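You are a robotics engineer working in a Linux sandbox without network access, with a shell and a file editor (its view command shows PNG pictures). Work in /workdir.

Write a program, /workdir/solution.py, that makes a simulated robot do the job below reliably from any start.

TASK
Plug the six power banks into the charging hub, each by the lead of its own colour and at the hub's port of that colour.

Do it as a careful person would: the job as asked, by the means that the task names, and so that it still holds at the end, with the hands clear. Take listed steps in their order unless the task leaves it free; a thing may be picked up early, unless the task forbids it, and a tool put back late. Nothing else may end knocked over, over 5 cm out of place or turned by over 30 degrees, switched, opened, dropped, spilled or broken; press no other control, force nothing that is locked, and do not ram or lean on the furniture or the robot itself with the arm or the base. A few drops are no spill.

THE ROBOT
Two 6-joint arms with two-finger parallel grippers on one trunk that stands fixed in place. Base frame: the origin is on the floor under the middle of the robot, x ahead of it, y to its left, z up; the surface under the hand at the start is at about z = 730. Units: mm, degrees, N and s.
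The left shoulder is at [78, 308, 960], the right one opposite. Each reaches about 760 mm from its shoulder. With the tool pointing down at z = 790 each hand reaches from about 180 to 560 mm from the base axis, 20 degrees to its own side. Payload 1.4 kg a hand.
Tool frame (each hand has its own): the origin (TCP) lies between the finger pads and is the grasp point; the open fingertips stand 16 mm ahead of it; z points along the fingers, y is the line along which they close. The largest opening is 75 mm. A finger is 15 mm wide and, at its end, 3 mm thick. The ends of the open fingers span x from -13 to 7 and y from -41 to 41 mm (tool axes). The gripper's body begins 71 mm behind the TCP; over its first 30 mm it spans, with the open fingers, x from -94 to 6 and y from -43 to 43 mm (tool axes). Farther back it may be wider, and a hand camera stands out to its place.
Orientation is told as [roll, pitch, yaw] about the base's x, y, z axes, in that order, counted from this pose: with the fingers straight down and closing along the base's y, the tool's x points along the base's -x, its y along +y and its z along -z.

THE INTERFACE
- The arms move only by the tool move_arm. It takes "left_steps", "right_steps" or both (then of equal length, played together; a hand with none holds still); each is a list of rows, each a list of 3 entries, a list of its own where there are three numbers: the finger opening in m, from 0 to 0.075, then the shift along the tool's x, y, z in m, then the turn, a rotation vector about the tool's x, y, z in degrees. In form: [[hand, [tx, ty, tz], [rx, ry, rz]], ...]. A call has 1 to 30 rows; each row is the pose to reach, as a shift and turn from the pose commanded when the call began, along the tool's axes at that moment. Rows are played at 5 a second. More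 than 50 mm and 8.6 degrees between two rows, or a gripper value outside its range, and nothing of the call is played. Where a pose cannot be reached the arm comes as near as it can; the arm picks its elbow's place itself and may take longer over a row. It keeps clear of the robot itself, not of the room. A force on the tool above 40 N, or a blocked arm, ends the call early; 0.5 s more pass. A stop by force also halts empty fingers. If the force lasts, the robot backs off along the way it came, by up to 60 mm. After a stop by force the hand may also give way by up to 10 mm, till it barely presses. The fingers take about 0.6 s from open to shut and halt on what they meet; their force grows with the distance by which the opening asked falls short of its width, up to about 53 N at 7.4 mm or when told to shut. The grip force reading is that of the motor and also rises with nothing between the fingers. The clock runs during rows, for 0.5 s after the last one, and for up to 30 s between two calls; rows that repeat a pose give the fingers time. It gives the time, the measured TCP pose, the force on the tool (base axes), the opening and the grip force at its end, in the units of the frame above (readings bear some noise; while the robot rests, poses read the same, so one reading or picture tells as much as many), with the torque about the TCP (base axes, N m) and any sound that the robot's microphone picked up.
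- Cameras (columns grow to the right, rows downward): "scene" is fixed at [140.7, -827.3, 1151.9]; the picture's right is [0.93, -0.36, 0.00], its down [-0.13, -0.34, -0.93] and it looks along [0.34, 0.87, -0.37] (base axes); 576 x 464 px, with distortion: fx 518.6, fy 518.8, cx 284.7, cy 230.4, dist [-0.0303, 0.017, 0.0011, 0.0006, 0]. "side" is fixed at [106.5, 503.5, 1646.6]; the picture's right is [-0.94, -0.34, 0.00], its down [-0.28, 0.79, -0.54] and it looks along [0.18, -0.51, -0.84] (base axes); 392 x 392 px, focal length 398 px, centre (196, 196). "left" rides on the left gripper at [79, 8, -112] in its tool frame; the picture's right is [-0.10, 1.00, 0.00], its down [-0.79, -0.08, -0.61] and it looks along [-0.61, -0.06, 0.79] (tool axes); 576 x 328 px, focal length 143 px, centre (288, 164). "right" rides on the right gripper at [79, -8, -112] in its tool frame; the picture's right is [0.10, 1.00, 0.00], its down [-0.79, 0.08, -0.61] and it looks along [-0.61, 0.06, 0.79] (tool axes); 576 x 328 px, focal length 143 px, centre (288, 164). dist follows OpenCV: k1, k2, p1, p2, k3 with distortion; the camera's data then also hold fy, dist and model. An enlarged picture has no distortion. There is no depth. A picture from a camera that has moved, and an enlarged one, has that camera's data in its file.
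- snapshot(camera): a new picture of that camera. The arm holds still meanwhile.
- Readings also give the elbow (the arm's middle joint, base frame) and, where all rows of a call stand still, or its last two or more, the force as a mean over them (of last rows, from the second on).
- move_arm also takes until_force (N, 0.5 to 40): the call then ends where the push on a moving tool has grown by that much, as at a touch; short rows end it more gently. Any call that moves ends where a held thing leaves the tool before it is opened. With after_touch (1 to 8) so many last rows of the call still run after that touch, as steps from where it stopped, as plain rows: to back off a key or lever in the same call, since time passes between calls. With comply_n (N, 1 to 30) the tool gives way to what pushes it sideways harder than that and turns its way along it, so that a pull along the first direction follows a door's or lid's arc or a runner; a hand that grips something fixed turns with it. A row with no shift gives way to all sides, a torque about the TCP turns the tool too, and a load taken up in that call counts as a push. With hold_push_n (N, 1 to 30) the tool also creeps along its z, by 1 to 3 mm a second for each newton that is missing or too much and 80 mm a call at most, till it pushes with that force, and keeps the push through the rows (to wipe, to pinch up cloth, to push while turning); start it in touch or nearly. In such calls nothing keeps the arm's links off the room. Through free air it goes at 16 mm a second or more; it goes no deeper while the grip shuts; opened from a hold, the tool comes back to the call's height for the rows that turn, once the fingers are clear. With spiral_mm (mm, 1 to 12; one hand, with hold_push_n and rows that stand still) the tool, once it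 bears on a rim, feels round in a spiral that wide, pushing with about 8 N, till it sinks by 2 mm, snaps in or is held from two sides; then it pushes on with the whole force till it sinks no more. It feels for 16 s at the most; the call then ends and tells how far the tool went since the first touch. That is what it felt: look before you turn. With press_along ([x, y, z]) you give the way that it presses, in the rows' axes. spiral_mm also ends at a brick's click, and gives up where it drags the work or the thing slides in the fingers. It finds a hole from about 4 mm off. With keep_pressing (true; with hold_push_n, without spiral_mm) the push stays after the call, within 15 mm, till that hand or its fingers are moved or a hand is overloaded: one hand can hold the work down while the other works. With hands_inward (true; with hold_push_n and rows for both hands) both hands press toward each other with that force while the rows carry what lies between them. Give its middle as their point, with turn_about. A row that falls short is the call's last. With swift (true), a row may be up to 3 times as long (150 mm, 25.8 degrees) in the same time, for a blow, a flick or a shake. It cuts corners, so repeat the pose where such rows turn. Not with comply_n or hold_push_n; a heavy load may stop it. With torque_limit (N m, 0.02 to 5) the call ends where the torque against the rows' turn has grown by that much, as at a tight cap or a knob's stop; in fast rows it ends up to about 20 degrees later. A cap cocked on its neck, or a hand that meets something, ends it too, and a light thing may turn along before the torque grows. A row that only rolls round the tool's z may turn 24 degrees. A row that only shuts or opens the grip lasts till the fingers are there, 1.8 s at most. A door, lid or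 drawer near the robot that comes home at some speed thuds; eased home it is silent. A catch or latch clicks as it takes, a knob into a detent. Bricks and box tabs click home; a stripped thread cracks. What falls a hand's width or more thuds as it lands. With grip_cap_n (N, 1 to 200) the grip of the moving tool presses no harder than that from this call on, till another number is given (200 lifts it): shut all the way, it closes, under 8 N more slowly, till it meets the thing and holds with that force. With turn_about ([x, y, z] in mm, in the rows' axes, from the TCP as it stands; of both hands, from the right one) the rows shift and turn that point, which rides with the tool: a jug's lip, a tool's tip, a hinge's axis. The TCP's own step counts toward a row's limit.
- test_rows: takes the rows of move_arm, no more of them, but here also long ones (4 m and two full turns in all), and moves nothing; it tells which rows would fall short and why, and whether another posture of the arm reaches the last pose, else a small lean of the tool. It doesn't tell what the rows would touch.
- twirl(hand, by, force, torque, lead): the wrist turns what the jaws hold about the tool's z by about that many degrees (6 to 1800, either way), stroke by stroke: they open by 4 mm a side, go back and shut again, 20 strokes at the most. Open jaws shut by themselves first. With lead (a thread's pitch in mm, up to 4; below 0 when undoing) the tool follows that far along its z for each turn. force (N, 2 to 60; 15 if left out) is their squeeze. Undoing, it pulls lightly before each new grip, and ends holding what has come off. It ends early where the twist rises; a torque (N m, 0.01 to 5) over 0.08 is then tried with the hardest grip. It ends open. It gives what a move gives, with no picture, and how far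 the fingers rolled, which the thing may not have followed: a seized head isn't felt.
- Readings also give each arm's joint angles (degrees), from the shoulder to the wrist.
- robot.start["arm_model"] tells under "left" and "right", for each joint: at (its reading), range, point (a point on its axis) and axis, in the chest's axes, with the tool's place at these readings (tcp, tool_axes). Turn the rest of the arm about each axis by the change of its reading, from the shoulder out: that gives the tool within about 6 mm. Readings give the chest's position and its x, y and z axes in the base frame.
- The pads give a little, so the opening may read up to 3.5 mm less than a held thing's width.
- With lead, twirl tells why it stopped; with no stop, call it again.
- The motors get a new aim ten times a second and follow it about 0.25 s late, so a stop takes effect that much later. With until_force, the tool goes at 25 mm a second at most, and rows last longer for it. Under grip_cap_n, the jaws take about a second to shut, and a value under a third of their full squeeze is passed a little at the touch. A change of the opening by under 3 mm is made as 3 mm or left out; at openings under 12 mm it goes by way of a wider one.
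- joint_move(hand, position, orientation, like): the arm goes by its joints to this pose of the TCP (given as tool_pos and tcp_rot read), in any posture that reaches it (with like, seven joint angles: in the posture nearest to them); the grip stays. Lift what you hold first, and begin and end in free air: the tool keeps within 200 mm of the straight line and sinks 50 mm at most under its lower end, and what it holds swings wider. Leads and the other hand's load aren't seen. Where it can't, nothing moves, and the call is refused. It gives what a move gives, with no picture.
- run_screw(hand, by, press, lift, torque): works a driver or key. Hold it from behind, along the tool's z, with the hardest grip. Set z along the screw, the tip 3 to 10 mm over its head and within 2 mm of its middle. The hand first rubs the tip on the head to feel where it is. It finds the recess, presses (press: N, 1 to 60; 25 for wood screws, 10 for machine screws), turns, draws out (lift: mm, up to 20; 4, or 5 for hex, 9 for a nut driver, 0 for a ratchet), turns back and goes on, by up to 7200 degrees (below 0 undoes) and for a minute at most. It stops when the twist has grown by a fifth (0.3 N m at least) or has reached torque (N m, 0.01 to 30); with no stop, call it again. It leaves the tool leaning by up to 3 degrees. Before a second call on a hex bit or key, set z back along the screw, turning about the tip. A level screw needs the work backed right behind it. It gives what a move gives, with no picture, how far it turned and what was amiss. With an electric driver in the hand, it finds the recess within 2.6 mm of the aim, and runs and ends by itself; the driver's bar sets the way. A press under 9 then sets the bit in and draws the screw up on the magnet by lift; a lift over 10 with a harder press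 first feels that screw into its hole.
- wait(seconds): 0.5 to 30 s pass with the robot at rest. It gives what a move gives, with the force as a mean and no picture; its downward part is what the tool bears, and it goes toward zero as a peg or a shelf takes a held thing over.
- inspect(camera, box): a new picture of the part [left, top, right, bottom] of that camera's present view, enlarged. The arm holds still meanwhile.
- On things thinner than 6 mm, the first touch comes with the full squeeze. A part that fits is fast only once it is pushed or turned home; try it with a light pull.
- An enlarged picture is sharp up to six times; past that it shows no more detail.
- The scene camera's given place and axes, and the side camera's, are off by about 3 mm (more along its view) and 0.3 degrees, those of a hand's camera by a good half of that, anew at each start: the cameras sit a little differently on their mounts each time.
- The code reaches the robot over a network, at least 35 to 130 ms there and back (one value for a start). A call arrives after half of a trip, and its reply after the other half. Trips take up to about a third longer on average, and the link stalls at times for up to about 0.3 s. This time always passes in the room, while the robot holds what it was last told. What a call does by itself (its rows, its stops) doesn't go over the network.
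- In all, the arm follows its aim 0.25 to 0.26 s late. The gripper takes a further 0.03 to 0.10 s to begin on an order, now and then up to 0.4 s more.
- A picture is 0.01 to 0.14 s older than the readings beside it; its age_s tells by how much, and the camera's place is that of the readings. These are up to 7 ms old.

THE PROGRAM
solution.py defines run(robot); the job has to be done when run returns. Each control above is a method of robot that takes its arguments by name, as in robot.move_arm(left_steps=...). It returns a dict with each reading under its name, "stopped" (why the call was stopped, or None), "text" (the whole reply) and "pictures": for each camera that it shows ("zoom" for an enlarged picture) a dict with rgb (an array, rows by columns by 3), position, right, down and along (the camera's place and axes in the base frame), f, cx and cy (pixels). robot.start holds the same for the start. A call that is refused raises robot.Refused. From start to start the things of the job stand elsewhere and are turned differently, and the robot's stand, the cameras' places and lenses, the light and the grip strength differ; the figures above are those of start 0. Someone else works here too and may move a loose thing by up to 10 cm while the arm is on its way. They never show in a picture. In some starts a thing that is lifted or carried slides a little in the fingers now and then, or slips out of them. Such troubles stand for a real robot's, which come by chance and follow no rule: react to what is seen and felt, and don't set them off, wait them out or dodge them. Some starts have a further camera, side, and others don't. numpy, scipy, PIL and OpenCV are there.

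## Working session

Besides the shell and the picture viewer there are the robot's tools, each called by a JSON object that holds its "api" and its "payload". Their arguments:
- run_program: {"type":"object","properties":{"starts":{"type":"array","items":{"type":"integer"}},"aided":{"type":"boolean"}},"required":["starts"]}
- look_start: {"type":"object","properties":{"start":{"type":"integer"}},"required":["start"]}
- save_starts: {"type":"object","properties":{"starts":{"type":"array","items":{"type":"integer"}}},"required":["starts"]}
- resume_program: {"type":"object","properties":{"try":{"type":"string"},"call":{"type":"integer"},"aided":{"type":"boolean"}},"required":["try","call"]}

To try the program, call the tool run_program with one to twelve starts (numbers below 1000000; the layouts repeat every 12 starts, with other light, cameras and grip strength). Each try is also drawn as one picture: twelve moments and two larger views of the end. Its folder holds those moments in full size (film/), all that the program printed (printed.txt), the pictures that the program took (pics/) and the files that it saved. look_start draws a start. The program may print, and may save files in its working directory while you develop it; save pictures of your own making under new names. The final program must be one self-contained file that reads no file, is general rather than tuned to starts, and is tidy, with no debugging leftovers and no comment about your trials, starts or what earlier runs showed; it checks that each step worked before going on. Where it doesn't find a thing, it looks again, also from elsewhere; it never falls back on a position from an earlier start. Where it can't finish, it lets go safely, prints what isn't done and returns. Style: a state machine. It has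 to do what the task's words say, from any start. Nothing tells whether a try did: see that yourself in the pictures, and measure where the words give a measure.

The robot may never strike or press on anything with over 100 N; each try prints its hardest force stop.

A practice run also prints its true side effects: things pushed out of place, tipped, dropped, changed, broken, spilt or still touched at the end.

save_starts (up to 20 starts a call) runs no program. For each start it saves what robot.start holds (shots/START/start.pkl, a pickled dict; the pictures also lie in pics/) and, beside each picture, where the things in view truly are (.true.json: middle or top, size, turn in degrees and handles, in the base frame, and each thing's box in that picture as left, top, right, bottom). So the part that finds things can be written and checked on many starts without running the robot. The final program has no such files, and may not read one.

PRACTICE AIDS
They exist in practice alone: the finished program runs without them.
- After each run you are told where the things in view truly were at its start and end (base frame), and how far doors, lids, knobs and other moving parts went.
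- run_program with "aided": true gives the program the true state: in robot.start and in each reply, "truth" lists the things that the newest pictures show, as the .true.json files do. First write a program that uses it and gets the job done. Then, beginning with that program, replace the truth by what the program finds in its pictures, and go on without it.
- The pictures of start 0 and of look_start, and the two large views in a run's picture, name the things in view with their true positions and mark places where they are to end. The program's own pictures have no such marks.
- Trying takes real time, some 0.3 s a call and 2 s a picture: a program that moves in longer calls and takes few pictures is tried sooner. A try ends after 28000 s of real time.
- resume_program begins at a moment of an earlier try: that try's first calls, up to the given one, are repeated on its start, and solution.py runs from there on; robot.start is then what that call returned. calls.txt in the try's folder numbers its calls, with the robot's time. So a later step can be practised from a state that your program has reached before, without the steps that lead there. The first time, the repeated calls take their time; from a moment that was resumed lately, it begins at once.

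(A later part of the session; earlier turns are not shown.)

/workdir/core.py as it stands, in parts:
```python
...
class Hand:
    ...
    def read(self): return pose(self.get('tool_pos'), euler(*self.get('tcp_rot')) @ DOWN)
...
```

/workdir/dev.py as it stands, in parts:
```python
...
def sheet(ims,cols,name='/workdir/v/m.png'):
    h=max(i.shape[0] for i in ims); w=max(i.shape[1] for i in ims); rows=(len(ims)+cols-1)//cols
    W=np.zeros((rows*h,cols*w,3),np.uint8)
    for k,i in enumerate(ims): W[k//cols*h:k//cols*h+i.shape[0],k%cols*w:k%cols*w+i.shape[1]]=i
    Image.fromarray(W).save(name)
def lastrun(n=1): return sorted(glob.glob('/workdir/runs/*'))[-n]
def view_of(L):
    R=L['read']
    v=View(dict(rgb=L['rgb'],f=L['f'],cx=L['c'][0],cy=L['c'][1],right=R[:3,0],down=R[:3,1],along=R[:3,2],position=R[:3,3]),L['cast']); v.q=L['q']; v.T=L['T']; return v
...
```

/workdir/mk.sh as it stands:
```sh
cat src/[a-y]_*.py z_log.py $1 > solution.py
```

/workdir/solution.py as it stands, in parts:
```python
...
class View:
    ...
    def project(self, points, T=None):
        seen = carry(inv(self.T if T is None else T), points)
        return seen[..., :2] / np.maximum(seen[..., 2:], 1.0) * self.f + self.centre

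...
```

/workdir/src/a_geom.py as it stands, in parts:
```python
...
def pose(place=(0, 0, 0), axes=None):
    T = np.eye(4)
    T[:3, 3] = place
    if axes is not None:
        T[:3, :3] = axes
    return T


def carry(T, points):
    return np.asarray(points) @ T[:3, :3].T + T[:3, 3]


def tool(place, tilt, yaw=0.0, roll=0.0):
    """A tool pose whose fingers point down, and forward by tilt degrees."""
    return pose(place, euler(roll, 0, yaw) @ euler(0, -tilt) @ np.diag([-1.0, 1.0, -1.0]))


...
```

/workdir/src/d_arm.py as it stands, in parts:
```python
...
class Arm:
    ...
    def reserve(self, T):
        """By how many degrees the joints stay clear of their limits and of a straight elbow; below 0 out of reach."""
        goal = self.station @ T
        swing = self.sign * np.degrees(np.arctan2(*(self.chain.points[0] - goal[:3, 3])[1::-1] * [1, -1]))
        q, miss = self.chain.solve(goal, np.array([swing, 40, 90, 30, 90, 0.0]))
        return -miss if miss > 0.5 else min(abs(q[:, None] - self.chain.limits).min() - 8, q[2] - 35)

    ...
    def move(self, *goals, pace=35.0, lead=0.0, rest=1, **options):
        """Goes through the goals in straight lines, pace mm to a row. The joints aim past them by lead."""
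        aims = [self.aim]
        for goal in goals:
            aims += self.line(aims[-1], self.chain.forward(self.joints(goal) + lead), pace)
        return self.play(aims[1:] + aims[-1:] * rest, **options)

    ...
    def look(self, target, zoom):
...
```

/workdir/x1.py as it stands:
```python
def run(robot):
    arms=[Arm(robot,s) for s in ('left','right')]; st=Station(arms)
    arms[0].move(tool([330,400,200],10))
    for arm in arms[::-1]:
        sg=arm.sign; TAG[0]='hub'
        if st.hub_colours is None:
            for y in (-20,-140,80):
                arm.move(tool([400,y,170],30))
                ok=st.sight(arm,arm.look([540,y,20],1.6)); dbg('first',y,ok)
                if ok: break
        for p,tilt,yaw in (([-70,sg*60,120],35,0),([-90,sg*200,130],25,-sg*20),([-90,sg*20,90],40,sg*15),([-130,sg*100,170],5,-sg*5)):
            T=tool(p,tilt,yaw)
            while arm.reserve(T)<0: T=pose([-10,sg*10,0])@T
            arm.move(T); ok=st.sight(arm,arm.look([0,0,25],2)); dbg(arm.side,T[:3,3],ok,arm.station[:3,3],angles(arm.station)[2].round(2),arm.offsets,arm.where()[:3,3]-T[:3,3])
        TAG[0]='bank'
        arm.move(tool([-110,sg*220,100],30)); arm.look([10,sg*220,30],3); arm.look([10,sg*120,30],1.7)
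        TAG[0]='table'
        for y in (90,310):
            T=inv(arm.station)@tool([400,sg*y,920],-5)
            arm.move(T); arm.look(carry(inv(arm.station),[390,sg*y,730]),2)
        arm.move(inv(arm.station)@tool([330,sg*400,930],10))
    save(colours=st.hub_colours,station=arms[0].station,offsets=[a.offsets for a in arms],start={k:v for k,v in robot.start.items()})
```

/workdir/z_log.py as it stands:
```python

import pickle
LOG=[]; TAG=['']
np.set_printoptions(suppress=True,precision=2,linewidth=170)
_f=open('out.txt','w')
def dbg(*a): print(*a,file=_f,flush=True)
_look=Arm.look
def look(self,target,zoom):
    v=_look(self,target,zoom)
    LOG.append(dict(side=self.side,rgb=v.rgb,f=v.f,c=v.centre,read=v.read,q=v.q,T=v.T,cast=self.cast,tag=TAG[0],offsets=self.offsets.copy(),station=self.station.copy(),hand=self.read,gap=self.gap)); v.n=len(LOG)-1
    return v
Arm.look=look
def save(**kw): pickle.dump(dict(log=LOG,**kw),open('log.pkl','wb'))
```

```bash
cd /workdir && cat $(ls -d runs/* | tail -1)/out.txt
```

```text
first -20 True
right [-70. -60. 120.] True [ 512.24 -107.15  729.82] 1.72 [-0.   -1.23  1.2   2.73  1.34  1.29] [ 5.65 10.47 -2.34]
right [ -90. -200.  130.] True [ 517.21 -110.01  728.41] -0.5 [-0.   -0.37  0.72  2.33  2.45  3.08] [ 4.4  -3.17 -4.18]
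right [-90. -20.  90.] True [ 513.93 -113.23  720.95] -1.81 [-0.   -0.56  3.15  0.02  2.88  4.11] [-2.18 -3.18  3.38]
right [-130. -100.  170.] False [ 513.93 -113.23  720.95] -1.81 [-0.   -0.56  3.15  0.02  2.88  4.11] [-1.32  0.78  0.47]
left [-70.  60. 120.] True [ 516.93 -120.37  721.48] -2.76 [ 1.52  0.28  0.09 -0.51 -1.52  1.81] [-15.88  -9.29   0.21]
left [-90. 200. 130.] True [ 519.27 -125.24  721.03] -3.18 [ 1.95  1.17 -0.89 -0.84 -0.87  1.77] [ 1.56 -1.55 -4.53]
left [-90.  20.  90.] True [ 519.41 -125.27  720.73] -3.12 [ 2.12  0.95 -0.07 -1.83 -0.56  1.82] [-2.4  -0.82  3.46]
left [-130.  100.  170.] False [ 519.41 -125.27  720.73] -3.12 [ 2.12  0.95 -0.07 -1.83 -0.56  1.82] [-0.89 -0.92  3.2 ]
```

```bash
cd /workdir && python3 -c "
from dev import *
D=pickle.load(open(lastrun()+'/log.pkl','rb')); L=D['log']
sheet([cv2.resize(L[i]['rgb'][::-1,::-1],None,fx=.8,fy=.8,interpolation=cv2.INTER_AREA) for i in (0,4,5,6,7,8,15,16,14)],3)"
```

```text
(no output)
```

View /workdir/v/m.png

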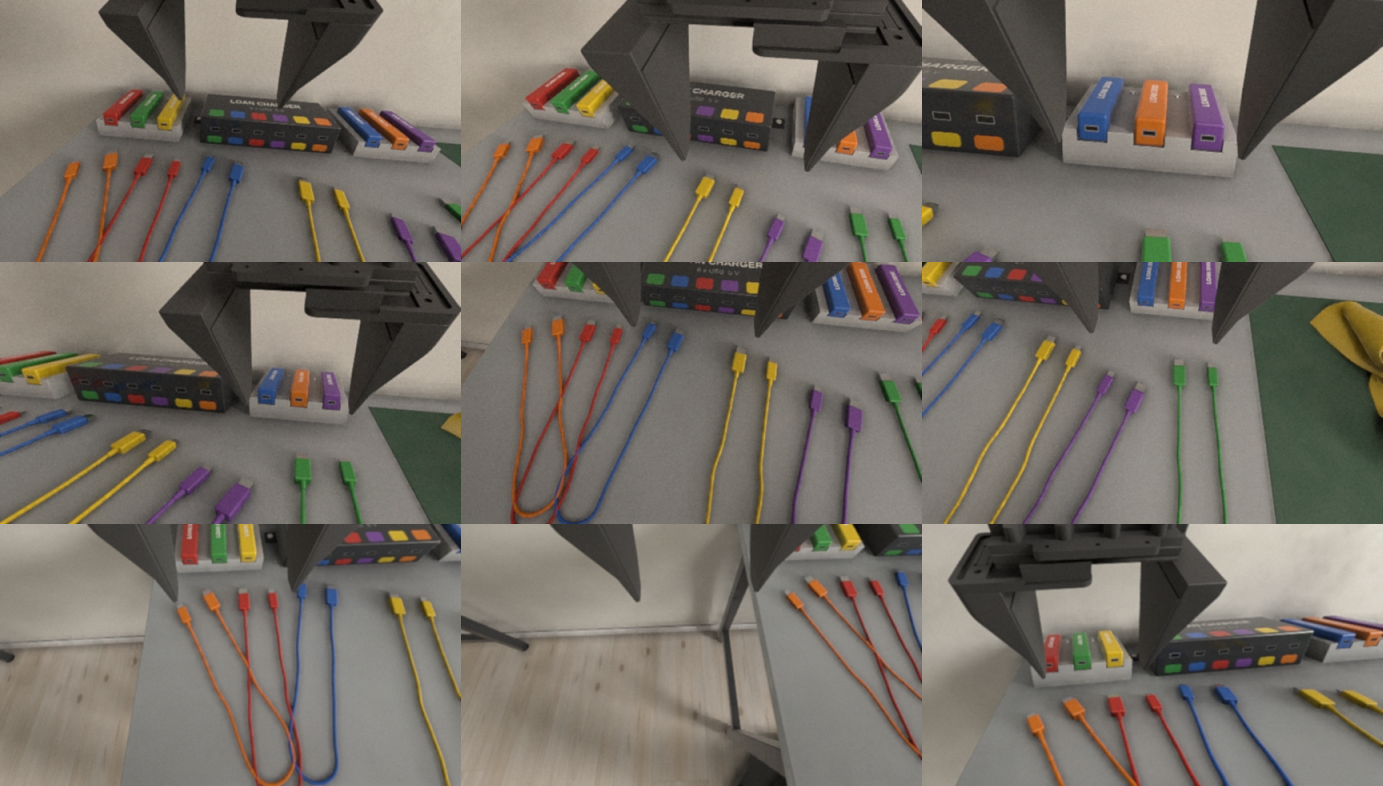

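```bash
cd /workdir && python3 - <<'EOF'
s=open('x1.py').read()
s=s.replace(",([-130,sg*100,170],5,-sg*5)","")
s=s.replace("""        for y in (90,310):
            T=inv(arm.station)@tool([400,sg*y,920],-5)
            arm.move(T); arm.look(carry(inv(arm.station),[390,sg*y,730]),2)
""","""        for y in (210,60):
            T=tool([-120,sg*y,170],-3)
            while arm.reserve(T)<0: T=pose([-10,sg*10,0])@T
            arm.move(T); arm.look([-130,sg*y,0],2)
""").replace("; arm.look([10,sg*120,30],1.7)","")
open('x1.py','w').write(s)
EOF
sh mk.sh x1.py
```

```text
(no output)
```

{"api": "run_program", "payload": {"starts": [0,1,2,3,4,5,6,7,8,9,10,11]}}

```text
start 0: the program ran to its end; ended at 39 s after 29 calls; force stops 0; side effects: none; picture: runs/014_start0/film.png
truly, at the start (base frame, mm): orange lead middle [355.0, 100.0, 732.0]; orange large plug middle [474.0, 134.0, 734.0], turned -64.0 degrees; orange small plug middle [455.0, 173.0, 734.0], turned -64.0 degrees; red lead middle [349.0, 65.0, 732.0]; red large plug middle [472.0, 85.0, 734.0], turned -91.0 degrees; red small plug middle [471.0, 41.0, 734.0], turned -91.0 degrees; blue lead middle [361.0, 6.0, 732.0]; blue large plug middle [473.0, -48.0, 734.0], turned -105.0 degrees; blue small plug middle [484.0, -5.0, 734.0], turned -105.0 degrees; yellow lead middle [329.0, -140.0, 732.0]; yellow large plug middle [453.0, -140.0, 734.0], turned -100.0 degrees; yellow small plug middle [445.0, -183.0, 734.0], turned -100.0 degrees; purple lead middle [292.0, -216.0, 732.0]; purple large plug middle [400.0, -277.0, 734.0], turned -109.0 degrees; purple small plug middle [414.0, -236.0, 734.0], turned -109.0 degrees; green lead middle [317.0, -361.0, 732.0]
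truly, at the end (base frame, mm): orange lead middle [355.0, 100.0, 732.0]; orange large plug middle [474.0, 134.0, 734.0], turned -64.0 degrees; orange small plug middle [455.0, 173.0, 734.0], turned -64.0 degrees; red lead middle [349.0, 65.0, 732.0]; red large plug middle [472.0, 85.0, 734.0], turned -91.0 degrees; red small plug middle [471.0, 41.0, 734.0], turned -91.0 degrees; blue lead middle [361.0, 6.0, 732.0]; blue large plug middle [473.0, -48.0, 734.0], turned -105.0 degrees; blue small plug middle [484.0, -5.0, 734.0], turned -105.0 degrees; yellow lead middle [329.0, -140.0, 732.0]; yellow large plug middle [453.0, -140.0, 734.0], turned -100.0 degrees; yellow small plug middle [445.0, -183.0, 734.0], turned -100.0 degrees; purple lead middle [292.0, -216.0, 732.0]; purple large plug middle [400.0, -277.0, 734.0], turned -109.0 degrees; purple small plug middle [414.0, -236.0, 734.0], turned -109.0 degrees; green lead middle [317.0, -361.0, 732.0]

start 1: the program ran to its end; ended at 35 s after 29 calls; force stops 0; side effects: none; picture: runs/014_start1/film.png
truly, at the start (base frame, mm): orange lead middle [297.0, 267.0, 733.0]; orange large plug middle [415.0, 303.0, 734.0], turned -70.0 degrees; orange small plug middle [397.0, 340.0, 734.0], turned -62.0 degrees; red lead middle [343.0, 228.0, 733.0]; red large plug middle [471.0, 245.0, 734.0], turned -92.0 degrees; red small plug middle [458.0, 201.0, 734.0], turned -86.0 degrees; blue lead middle [347.0, 136.0, 732.0]; blue large plug middle [455.0, 75.0, 734.0], turned -109.0 degrees; blue small plug middle [469.0, 117.0, 734.0], turned -109.0 degrees; yellow lead middle [372.0, 26.0, 732.0]; yellow large plug middle [495.0, 11.0, 734.0], turned -107.0 degrees; yellow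 small plug middle [482.0, -31.0, 734.0], turned -107.0 degrees; purple lead middle [321.0, -157.0, 732.0]; purple large plug middle [444.0, -140.0, 734.0], turned -72.0 degrees; purple small plug middle [430.0, -98.0, 734.0], turned -72.0 degrees; green lead middle [270.0, -236.0, 732.0]
truly, at the end (base frame, mm): orange lead middle [297.0, 267.0, 733.0]; orange large plug middle [415.0, 303.0, 734.0], turned -70.0 degrees; orange small plug middle [397.0, 340.0, 734.0], turned -62.0 degrees; red lead middle [343.0, 228.0, 733.0]; red large plug middle [471.0, 245.0, 734.0], turned -92.0 degrees; red small plug middle [458.0, 201.0, 734.0], turned -86.0 degrees; blue lead middle [347.0, 136.0, 732.0]; blue large plug middle [455.0, 75.0, 734.0], turned -109.0 degrees; blue small plug middle [469.0, 117.0, 734.0], turned -109.0 degrees; yellow lead middle [372.0, 26.0, 732.0]; yellow large plug middle [495.0, 11.0, 734.0], turned -107.0 degrees; yellow small plug middle [482.0, -31.0, 734.0], turned -107.0 degrees; purple lead middle [321.0, -157.0, 732.0]; purple large plug middle [444.0, -140.0, 734.0], turned -72.0 degrees; purple small plug middle [430.0, -98.0, 734.0], turned -72.0 degrees; green lead middle [270.0, -236.0, 732.0]

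start 2: the program ran to its end; ended at 36 s after 29 calls; force stops 0; side effects: none; picture: runs/014_start2/film.png
truly, at the start (base frame, mm): orange lead middle [251.0, 190.0, 732.0]; orange large plug middle [371.0, 160.0, 734.0], turned -93.0 degrees; orange small plug middle [374.0, 204.0, 734.0], turned -93.0 degrees; red lead middle [350.0, 86.0, 732.0]; red large plug middle [458.0, 147.0, 734.0], turned -71.0 degrees; red small plug middle [473.0, 106.0, 734.0], turned -71.0 degrees; blue lead middle [317.0, -45.0, 733.0]; blue large plug middle [438.0, -20.0, 735.0], turned -63.0 degrees; blue small plug middle [422.0, 23.0, 735.0], turned -70.0 degrees; yellow lead middle [381.0, -15.0, 733.0]; yellow large plug middle [504.0, 2.0, 734.0], turned -91.0 degrees; yellow small plug middle [502.0, -42.0, 734.0], turned -91.0 degrees; purple lead middle [287.0, -131.0, 733.0]; purple large plug middle [387.0, -205.0, 734.0], turned -119.0 degrees; purple small plug middle [405.0, -165.0, 734.0], turned -116.0 degrees; green lead middle [308.0, -302.0, 732.0]
truly, at the end (base frame, mm): orange lead middle [251.0, 190.0, 732.0]; orange large plug middle [371.0, 160.0, 734.0], turned -93.0 degrees; orange small plug middle [374.0, 204.0, 734.0], turned -93.0 degrees; red lead middle [350.0, 86.0, 732.0]; red large plug middle [458.0, 147.0, 734.0], turned -71.0 degrees; red small plug middle [473.0, 106.0, 734.0], turned -71.0 degrees; blue lead middle [317.0, -45.0, 733.0]; blue large plug middle [438.0, -20.0, 735.0], turned -63.0 degrees; blue small plug middle [422.0, 23.0, 735.0], turned -70.0 degrees; yellow lead middle [381.0, -15.0, 733.0]; yellow large plug middle [504.0, 2.0, 734.0], turned -91.0 degrees; yellow small plug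 middle [502.0, -42.0, 734.0], turned -91.0 degrees; purple lead middle [287.0, -131.0, 733.0]; purple large plug middle [387.0, -205.0, 734.0], turned -119.0 degrees; purple small plug middle [405.0, -165.0, 734.0], turned -116.0 degrees; green lead middle [308.0, -302.0, 732.0]

start 3: the program ran to its end; ended at 41 s after 29 calls; force stops 0; side effects: none; picture: runs/014_start3/film.png
truly, at the start (base frame, mm): orange lead middle [291.0, 216.0, 732.0]; orange large plug middle [412.0, 243.0, 734.0], turned -67.0 degrees; orange small plug middle [394.0, 284.0, 734.0], turned -67.0 degrees; red lead middle [358.0, 222.0, 734.0]; red large plug middle [483.0, 196.0, 734.0], turned -129.0 degrees; red small plug middle [455.0, 162.0, 734.0], turned -129.0 degrees; blue lead middle [380.0, 39.0, 732.0]; blue large plug middle [504.0, 32.0, 734.0], turned -83.0 degrees; blue small plug middle [498.0, 76.0, 734.0], turned -83.0 degrees; yellow lead middle [373.0, -64.0, 732.0]; yellow large plug middle [486.0, -12.0, 734.0], turned -75.0 degrees; yellow small plug middle [497.0, -54.0, 734.0], turned -75.0 degrees; purple lead middle [313.0, -164.0, 734.0]; purple large plug middle [440.0, -161.0, 735.0], turned -77.0 degrees; purple small plug middle [422.0, -107.0, 734.0], turned -81.0 degrees; green lead middle [353.0, -189.0, 733.0]
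truly, at the end (base frame, mm): orange lead middle [291.0, 216.0, 732.0]; orange large plug middle [412.0, 243.0, 734.0], turned -67.0 degrees; orange small plug middle [394.0, 284.0, 734.0], turned -67.0 degrees; red lead middle [358.0, 222.0, 734.0]; red large plug middle [483.0, 196.0, 734.0], turned -129.0 degrees; red small plug middle [455.0, 162.0, 734.0], turned -129.0 degrees; blue lead middle [380.0, 39.0, 732.0]; blue large plug middle [504.0, 32.0, 734.0], turned -83.0 degrees; blue small plug middle [498.0, 76.0, 734.0], turned -83.0 degrees; yellow lead middle [373.0, -64.0, 732.0]; yellow large plug middle [486.0, -12.0, 734.0], turned -75.0 degrees; yellow small plug middle [497.0, -54.0, 734.0], turned -75.0 degrees; purple lead middle [313.0, -164.0, 734.0]; purple large plug middle [440.0, -161.0, 735.0], turned -77.0 degrees; purple small plug middle [422.0, -107.0, 734.0], turned -81.0 degrees; green lead middle [353.0, -189.0, 733.0]

start 4: the program ran to its end; ended at 38 s after 29 calls; force stops 0; side effects: none; picture: runs/014_start4/film.png
truly, at the start (base frame, mm): orange lead middle [296.0, 288.0, 732.0]; orange large plug middle [400.0, 220.0, 734.0], turned -113.0 degrees; orange small plug middle [417.0, 261.0, 734.0], turned -113.0 degrees; red lead middle [271.0, 121.0, 732.0]; red large plug middle [393.0, 144.0, 734.0], turned -90.0 degrees; red small plug middle [393.0, 100.0, 734.0], turned -90.0 degrees; blue lead middle [382.0, 77.0, 734.0]; blue large plug middle [499.0, 113.0, 734.0], turned -62.0 degrees; blue small plug middle [479.0, 152.0, 734.0], turned -62.0 degrees; yellow lead middle [357.0, 10.0, 732.0]; yellow large plug middle [478.0, -15.0, 734.0], turned -112.0 degrees; yellow small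 plug middle [462.0, -56.0, 734.0], turned -112.0 degrees; purple lead middle [334.0, -215.0, 732.0]; purple large plug middle [449.0, -182.0, 734.0], turned -69.0 degrees; purple small plug middle [436.0, -139.0, 734.0], turned -59.0 degrees; green lead middle [286.0, -306.0, 732.0]
truly, at the end (base frame, mm): orange lead middle [296.0, 288.0, 732.0]; orange large plug middle [400.0, 220.0, 734.0], turned -113.0 degrees; orange small plug middle [417.0, 261.0, 734.0], turned -113.0 degrees; red lead middle [271.0, 121.0, 732.0]; red large plug middle [393.0, 144.0, 734.0], turned -90.0 degrees; red small plug middle [393.0, 100.0, 734.0], turned -90.0 degrees; blue lead middle [382.0, 77.0, 734.0]; blue large plug middle [499.0, 113.0, 734.0], turned -62.0 degrees; blue small plug middle [479.0, 152.0, 734.0], turned -62.0 degrees; yellow lead middle [357.0, 10.0, 732.0]; yellow large plug middle [478.0, -15.0, 734.0], turned -112.0 degrees; yellow small plug middle [462.0, -56.0, 734.0], turned -112.0 degrees; purple lead middle [334.0, -215.0, 732.0]; purple large plug middle [449.0, -182.0, 734.0], turned -69.0 degrees; purple small plug middle [436.0, -139.0, 734.0], turned -59.0 degrees; green lead middle [286.0, -306.0, 732.0]

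start 5: the program ran to its end; ended at 37 s after 29 calls; force stops 0; side effects: none; picture: runs/014_start5/film.png
truly, at the start (base frame, mm): orange lead middle [239.0, 294.0, 732.0]; orange large plug middle [361.0, 270.0, 734.0], turned -91.0 degrees; orange small plug middle [361.0, 314.0, 734.0], turned -91.0 degrees; red lead middle [288.0, 166.0, 732.0]; red large plug middle [396.0, 227.0, 734.0], turned -71.0 degrees; red small plug middle [410.0, 186.0, 734.0], turned -71.0 degrees; blue lead middle [368.0, 87.0, 732.0]; blue large plug middle [489.0, 60.0, 734.0], turned -92.0 degrees; blue small plug middle [491.0, 104.0, 734.0], turned -92.0 degrees; yellow lead middle [326.0, 16.0, 732.0]; yellow large plug middle [450.0, 6.0, 734.0], turned -105.0 degrees; yellow small plug middle [439.0, -36.0, 734.0], turned -105.0 degrees; purple lead middle [344.0, -177.0, 734.0]; purple large plug middle [460.0, -136.0, 734.0], turned -64.0 degrees; purple small plug middle [440.0, -97.0, 734.0], turned -62.0 degrees; green lead middle [270.0, -218.0, 732.0]
truly, at the end (base frame, mm): orange lead middle [239.0, 294.0, 732.0]; orange large plug middle [361.0, 270.0, 734.0], turned -91.0 degrees; orange small plug middle [361.0, 314.0, 734.0], turned -91.0 degrees; red lead middle [288.0, 166.0, 732.0]; red large plug middle [396.0, 227.0, 734.0], turned -71.0 degrees; red small plug middle [410.0, 186.0, 734.0], turned -71.0 degrees; blue lead middle [368.0, 87.0, 732.0]; blue large plug middle [489.0, 60.0, 734.0], turned -92.0 degrees; blue small plug middle [491.0, 104.0, 734.0], turned -92.0 degrees; yellow lead middle [326.0, 16.0, 732.0]; yellow large plug middle [450.0, 6.0, 734.0], turned -105.0 degrees; yellow small plug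 middle [439.0, -36.0, 734.0], turned -105.0 degrees; purple lead middle [344.0, -177.0, 734.0]; purple large plug middle [460.0, -136.0, 734.0], turned -64.0 degrees; purple small plug middle [440.0, -97.0, 734.0], turned -62.0 degrees; green lead middle [270.0, -218.0, 732.0]

start 6: the program ran to its end; ended at 35 s after 29 calls; force stops 0; side effects: none; picture: runs/014_start6/film.png
truly, at the start (base frame, mm): orange lead middle [273.0, 305.0, 732.0]; orange large plug middle [394.0, 335.0, 734.0], turned -66.0 degrees; orange small plug middle [376.0, 375.0, 734.0], turned -66.0 degrees; red lead middle [256.0, 165.0, 732.0]; red large plug middle [378.0, 193.0, 734.0], turned -87.0 degrees; red small plug middle [378.0, 149.0, 734.0], turned -87.0 degrees; blue lead middle [373.0, 150.0, 732.0]; blue large plug middle [497.0, 137.0, 734.0], turned -86.0 degrees; blue small plug middle [493.0, 180.0, 734.0], turned -86.0 degrees; yellow lead middle [290.0, 56.0, 732.0]; yellow large plug middle [413.0, 75.0, 734.0], turned -91.0 degrees; yellow small plug middle [412.0, 31.0, 734.0], turned -91.0 degrees; purple lead middle [305.0, -83.0, 732.0]; purple large plug middle [424.0, -50.0, 734.0], turned -64.0 degrees; purple small plug middle [405.0, -11.0, 734.0], turned -64.0 degrees; green lead middle [329.0, -182.0, 732.0]
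truly, at the end (base frame, mm): orange lead middle [273.0, 305.0, 732.0]; orange large plug middle [394.0, 335.0, 734.0], turned -66.0 degrees; orange small plug middle [376.0, 375.0, 734.0], turned -66.0 degrees; red lead middle [256.0, 165.0, 732.0]; red large plug middle [378.0, 193.0, 734.0], turned -87.0 degrees; red small plug middle [378.0, 149.0, 734.0], turned -87.0 degrees; blue lead middle [373.0, 150.0, 732.0]; blue large plug middle [497.0, 137.0, 734.0], turned -86.0 degrees; blue small plug middle [493.0, 180.0, 734.0], turned -86.0 degrees; yellow lead middle [290.0, 56.0, 732.0]; yellow large plug middle [413.0, 75.0, 734.0], turned -91.0 degrees; yellow small plug middle [412.0, 31.0, 734.0], turned -91.0 degrees; purple lead middle [305.0, -83.0, 732.0]; purple large plug middle [424.0, -50.0, 734.0], turned -64.0 degrees; purple small plug middle [405.0, -11.0, 734.0], turned -64.0 degrees; green lead middle [329.0, -182.0, 732.0]

start 7: the program ran to its end; ended at 39 s after 29 calls; force stops 0; side effects: none; picture: runs/014_start7/film.png
truly, at the start (base frame, mm): orange lead middle [286.0, 275.0, 732.0]; orange large plug middle [408.0, 255.0, 734.0], turned -89.0 degrees; orange small plug middle [407.0, 299.0, 734.0], turned -89.0 degrees; red lead middle [263.0, 188.0, 734.0]; red large plug middle [387.0, 220.0, 734.0], turned -87.0 degrees; red small plug middle [382.0, 174.0, 735.0], turned -86.0 degrees; blue lead middle [318.0, 160.0, 733.0]; blue large plug middle [419.0, 86.0, 734.0], turned -116.0 degrees; blue small plug middle [437.0, 126.0, 734.0], turned -116.0 degrees; yellow lead middle [365.0, 31.0, 732.0]; yellow large plug middle [486.0, 3.0, 734.0], turned -113.0 degrees; yellow small plug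 middle [468.0, -37.0, 734.0], turned -113.0 degrees; purple lead middle [340.0, -87.0, 732.0]; purple large plug middle [454.0, -135.0, 734.0], turned -102.0 degrees; purple small plug middle [464.0, -92.0, 734.0], turned -103.0 degrees; green lead middle [257.0, -192.0, 732.0]
truly, at the end (base frame, mm): orange lead middle [286.0, 275.0, 732.0]; orange large plug middle [408.0, 255.0, 734.0], turned -89.0 degrees; orange small plug middle [407.0, 299.0, 734.0], turned -89.0 degrees; red lead middle [263.0, 188.0, 734.0]; red large plug middle [387.0, 220.0, 734.0], turned -87.0 degrees; red small plug middle [382.0, 174.0, 735.0], turned -86.0 degrees; blue lead middle [318.0, 160.0, 733.0]; blue large plug middle [419.0, 86.0, 734.0], turned -116.0 degrees; blue small plug middle [437.0, 126.0, 734.0], turned -116.0 degrees; yellow lead middle [365.0, 31.0, 732.0]; yellow large plug middle [486.0, 3.0, 734.0], turned -113.0 degrees; yellow small plug middle [468.0, -37.0, 734.0], turned -113.0 degrees; purple lead middle [340.0, -87.0, 732.0]; purple large plug middle [454.0, -135.0, 734.0], turned -102.0 degrees; purple small plug middle [464.0, -92.0, 734.0], turned -103.0 degrees; green lead middle [257.0, -192.0, 732.0]

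start 8: the program ran to its end; ended at 38 s after 29 calls; force stops 0; side effects: none; picture: runs/014_start8/film.png
truly, at the start (base frame, mm): orange lead middle [267.0, 190.0, 732.0]; orange large plug middle [384.0, 232.0, 734.0], turned -60.0 degrees; orange small plug middle [361.0, 270.0, 734.0], turned -60.0 degrees; red lead middle [359.0, 219.0, 734.0]; red large plug middle [481.0, 232.0, 734.0], turned -95.0 degrees; red small plug middle [477.0, 188.0, 734.0], turned -95.0 degrees; blue lead middle [324.0, 7.0, 732.0]; blue large plug middle [441.0, 48.0, 734.0], turned -61.0 degrees; blue small plug middle [419.0, 86.0, 734.0], turned -61.0 degrees; yellow lead middle [303.0, -101.0, 732.0]; yellow large plug middle [416.0, -48.0, 734.0], turned -75.0 degrees; yellow small plug middle [427.0, -91.0, 734.0], turned -75.0 degrees; purple lead middle [378.0, -66.0, 733.0]; purple large plug middle [498.0, -88.0, 734.0], turned -88.0 degrees; purple small plug middle [496.0, -44.0, 734.0], turned -88.0 degrees; green lead middle [351.0, -176.0, 732.0]
truly, at the end (base frame, mm): orange lead middle [267.0, 190.0, 732.0]; orange large plug middle [384.0, 232.0, 734.0], turned -60.0 degrees; orange small plug middle [361.0, 270.0, 734.0], turned -60.0 degrees; red lead middle [359.0, 219.0, 734.0]; red large plug middle [481.0, 232.0, 734.0], turned -95.0 degrees; red small plug middle [477.0, 188.0, 734.0], turned -95.0 degrees; blue lead middle [324.0, 7.0, 732.0]; blue large plug middle [441.0, 48.0, 734.0], turned -61.0 degrees; blue small plug middle [419.0, 86.0, 734.0], turned -61.0 degrees; yellow lead middle [303.0, -101.0, 732.0]; yellow large plug middle [416.0, -48.0, 734.0], turned -75.0 degrees; yellow small plug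 middle [427.0, -91.0, 734.0], turned -75.0 degrees; purple lead middle [378.0, -66.0, 733.0]; purple large plug middle [498.0, -88.0, 734.0], turned -88.0 degrees; purple small plug middle [496.0, -44.0, 734.0], turned -88.0 degrees; green lead middle [351.0, -176.0, 732.0]

start 9: the program ran to its end; ended at 38 s after 29 calls; force stops 0; side effects: none; picture: runs/014_start9/film.png
truly, at the start (base frame, mm): orange lead middle [255.0, 303.0, 732.0]; orange large plug middle [369.0, 255.0, 734.0], turned -103.0 degrees; orange small plug middle [378.0, 298.0, 734.0], turned -103.0 degrees; red lead middle [255.0, 134.0, 733.0]; red large plug middle [382.0, 147.0, 734.0], turned -96.0 degrees; red small plug middle [371.0, 90.0, 734.0], turned -95.0 degrees; blue lead middle [357.0, 88.0, 732.0]; blue large plug middle [481.0, 95.0, 734.0], turned -77.0 degrees; blue small plug middle [470.0, 138.0, 734.0], turned -78.0 degrees; yellow lead middle [316.0, -43.0, 734.0]; yellow large plug middle [410.0, 26.0, 735.0], turned -66.0 degrees; yellow small plug middle [432.0, 8.0, 735.0], turned -61.0 degrees; purple lead middle [371.0, -34.0, 733.0]; purple large plug middle [473.0, -103.0, 734.0], turned -115.0 degrees; purple small plug middle [492.0, -63.0, 734.0], turned -115.0 degrees; green lead middle [248.0, -208.0, 732.0]
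truly, at the end (base frame, mm): orange lead middle [255.0, 303.0, 732.0]; orange large plug middle [369.0, 255.0, 734.0], turned -103.0 degrees; orange small plug middle [378.0, 298.0, 734.0], turned -103.0 degrees; red lead middle [255.0, 134.0, 733.0]; red large plug middle [382.0, 147.0, 734.0], turned -96.0 degrees; red small plug middle [371.0, 90.0, 734.0], turned -95.0 degrees; blue lead middle [357.0, 88.0, 732.0]; blue large plug middle [481.0, 95.0, 734.0], turned -77.0 degrees; blue small plug middle [470.0, 138.0, 734.0], turned -78.0 degrees; yellow lead middle [316.0, -43.0, 734.0]; yellow large plug middle [410.0, 26.0, 735.0], turned -66.0 degrees; yellow small plug middle [432.0, 8.0, 735.0], turned -61.0 degrees; purple lead middle [371.0, -34.0, 733.0]; purple large plug middle [473.0, -103.0, 734.0], turned -115.0 degrees; purple small plug middle [492.0, -63.0, 734.0], turned -115.0 degrees; green lead middle [248.0, -208.0, 732.0]

start 10: the program ran to its end; ended at 39 s after 29 calls; force stops 0; side effects: none; picture: runs/014_start10/film.png
truly, at the start (base frame, mm): orange lead middle [367.0, 261.0, 732.0]; orange large plug middle [489.0, 278.0, 734.0], turned -73.0 degrees; orange small plug middle [477.0, 320.0, 734.0], turned -72.0 degrees; red lead middle [284.0, 209.0, 733.0]; red large plug middle [402.0, 195.0, 735.0], turned -109.0 degrees; red small plug middle [398.0, 152.0, 734.0], turned -108.0 degrees; blue lead middle [354.0, 60.0, 735.0]; blue large plug middle [478.0, 73.0, 734.0], turned -75.0 degrees; blue small plug middle [464.0, 116.0, 734.0], turned -75.0 degrees; yellow lead middle [321.0, 41.0, 732.0]; yellow large plug middle [445.0, 9.0, 734.0], turned -114.0 degrees; yellow small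 plug middle [417.0, -33.0, 734.0], turned -109.0 degrees; purple lead middle [332.0, -36.0, 734.0]; purple large plug middle [415.0, -129.0, 734.0], turned -128.0 degrees; purple small plug middle [441.0, -94.0, 734.0], turned -128.0 degrees; green lead middle [297.0, -274.0, 733.0]
truly, at the end (base frame, mm): orange lead middle [367.0, 261.0, 732.0]; orange large plug middle [489.0, 278.0, 734.0], turned -73.0 degrees; orange small plug middle [477.0, 320.0, 734.0], turned -72.0 degrees; red lead middle [284.0, 209.0, 733.0]; red large plug middle [402.0, 195.0, 735.0], turned -109.0 degrees; red small plug middle [398.0, 152.0, 734.0], turned -108.0 degrees; blue lead middle [354.0, 60.0, 735.0]; blue large plug middle [478.0, 73.0, 734.0], turned -75.0 degrees; blue small plug middle [464.0, 116.0, 734.0], turned -75.0 degrees; yellow lead middle [321.0, 41.0, 732.0]; yellow large plug middle [445.0, 9.0, 734.0], turned -114.0 degrees; yellow small plug middle [417.0, -33.0, 734.0], turned -109.0 degrees; purple lead middle [332.0, -36.0, 734.0]; purple large plug middle [415.0, -129.0, 734.0], turned -128.0 degrees; purple small plug middle [441.0, -94.0, 734.0], turned -128.0 degrees; green lead middle [297.0, -274.0, 733.0]

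start 11: the program ran to its end; ended at 36 s after 29 calls; force stops 0; side effects: none; picture: runs/014_start11/film.png
truly, at the start (base frame, mm): orange lead middle [303.0, 241.0, 733.0]; orange large plug middle [430.0, 238.0, 735.0], turned -84.0 degrees; orange small plug middle [418.0, 274.0, 734.0], turned -88.0 degrees; red lead middle [346.0, 214.0, 733.0]; red large plug middle [464.0, 187.0, 734.0], turned -118.0 degrees; red small plug middle [451.0, 144.0, 734.0], turned -114.0 degrees; blue lead middle [335.0, 51.0, 733.0]; blue large plug middle [455.0, 54.0, 734.0], turned -73.0 degrees; blue small plug middle [452.0, 100.0, 734.0], turned -79.0 degrees; yellow lead middle [296.0, -5.0, 733.0]; yellow large plug middle [419.0, -32.0, 734.0], turned -108.0 degrees; yellow small plug middle [401.0, -63.0, 734.0], turned -105.0 degrees; purple lead middle [354.0, -189.0, 732.0]; purple large plug middle [473.0, -155.0, 734.0], turned -64.0 degrees; purple small plug middle [454.0, -116.0, 734.0], turned -64.0 degrees; green lead middle [349.0, -286.0, 732.0]
truly, at the end (base frame, mm): orange lead middle [303.0, 241.0, 733.0]; orange large plug middle [430.0, 238.0, 735.0], turned -84.0 degrees; orange small plug middle [418.0, 274.0, 734.0], turned -88.0 degrees; red lead middle [346.0, 214.0, 733.0]; red large plug middle [464.0, 187.0, 734.0], turned -118.0 degrees; red small plug middle [451.0, 144.0, 734.0], turned -114.0 degrees; blue lead middle [335.0, 51.0, 733.0]; blue large plug middle [455.0, 54.0, 734.0], turned -73.0 degrees; blue small plug middle [452.0, 100.0, 734.0], turned -79.0 degrees; yellow lead middle [296.0, -5.0, 733.0]; yellow large plug middle [419.0, -32.0, 734.0], turned -108.0 degrees; yellow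 small plug middle [401.0, -63.0, 734.0], turned -105.0 degrees; purple lead middle [354.0, -189.0, 732.0]; purple large plug middle [473.0, -155.0, 734.0], turned -64.0 degrees; purple small plug middle [454.0, -116.0, 734.0], turned -64.0 degrees; green lead middle [349.0, -286.0, 732.0]
```

```bash
cd /workdir
grep -c True runs/014_*/out.txt | tr '\n' ' '; grep False runs/014_*/out.txt | cut -c1-100; for i in $(seq 0 11); do tail -1 runs/014_start$i/out.txt | cut -c20-100; done
python3 -c "
from dev import *
ims=[]
for n in range(12):
    D=pickle.load(open(f'runs/014_start{n}/log.pkl','rb'))
    X,Y=np.meshgrid(np.arange(60,-330,-1.6),np.arange(360,-380,-1.6),indexing='ij'); P=np.stack([X,Y,0*X+4],-1)
    out=np.zeros(X.shape+(3,),np.uint8); best=np.full(X.shape,1e9)
    for L in D['log']:
        if L['tag']!='table': continue
        v=view_of(L); uv=v.project(P).astype(np.float32)
        d=abs(Y-v.T[1,3]); ok=(uv>0).all(-1)&(uv<[575,327]).all(-1)&(d<best)
        out[ok]=cv2.remap(v.rgb,uv,None,1)[ok]; best[ok]=d[ok]
    ims.append(out)
sheet(ims,3)"
```

```text
runs/014_start0/out.txt:7 runs/014_start1/out.txt:7 runs/014_start10/out.txt:7 runs/014_start11/out.txt:7 runs/014_start2/out.txt:7 runs/014_start3/out.txt:7 runs/014_start4/out.txt:7 runs/014_start5/out.txt:6 runs/014_start6/out.txt:7 runs/014_start7/out.txt:7 runs/014_start8/out.txt:7 runs/014_start9/out.txt:7 runs/014_start5/out.txt:left [-90. 200. 130.] False [527.18  59.14 717.88] 0.31 [-0.44  1.47 -0.1  -
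.] True [ 520.27 -127.14  721.59] -3.3 [ 2.24  1.24 -0.6  -1.77 -0.43  1.72] [-0.
.] True [521.23  38.8  721.91] -2.72 [ 1.45  0.73  0.47 -0.57  1.17  1.15] [-2.04
.] True [522.07 -72.7  728.51] -3.37 [ 2.36  1.22 -1.71 -0.46  0.23 -0.12] [-2.06
.] True [534.63  19.87 720.94] 1.97 [-2.    1.24  0.62 -0.3   0.93 -0.43] [ 0.13 
.] True [527.8  -13.7  721.29] -2.38 [-0.01  1.66 -1.07 -0.77 -3.4  -2.08] [-1.69
.] True [524.92  62.44 718.22] 0.81 [-0.1   0.65  1.03 -0.85  3.15  1.34] [-1.07 
.] True [519.45 107.95 729.42] 2.58 [-0.55 -0.27  0.37  2.35  0.91  1.8 ] [-2.99 
.] True [519.31  37.39 718.85] -2.43 [ 1.67  1.54 -0.13 -0.64  0.73 -1.53] [-0.81
.] True [536.9  -35.94 725.23] -4.88 [ 4.1   1.92 -3.57 -2.46  1.34  1.52] [-0.66
.] True [530.64  55.7  722.32] -0.4 [-0.79  1.07  0.07 -0.05 -0.27 -3.51] [-0.69 
.] True [535.14  48.84 721.99] -0.77 [-0.4   1.46 -0.92 -0.57 -0.57 -1.32] [-0.9 
.] True [520.23   8.81 724.9 ] 0.29 [-1.66  0.59  0.64  1.6  -1.27 -4.65] [-2.94 
```

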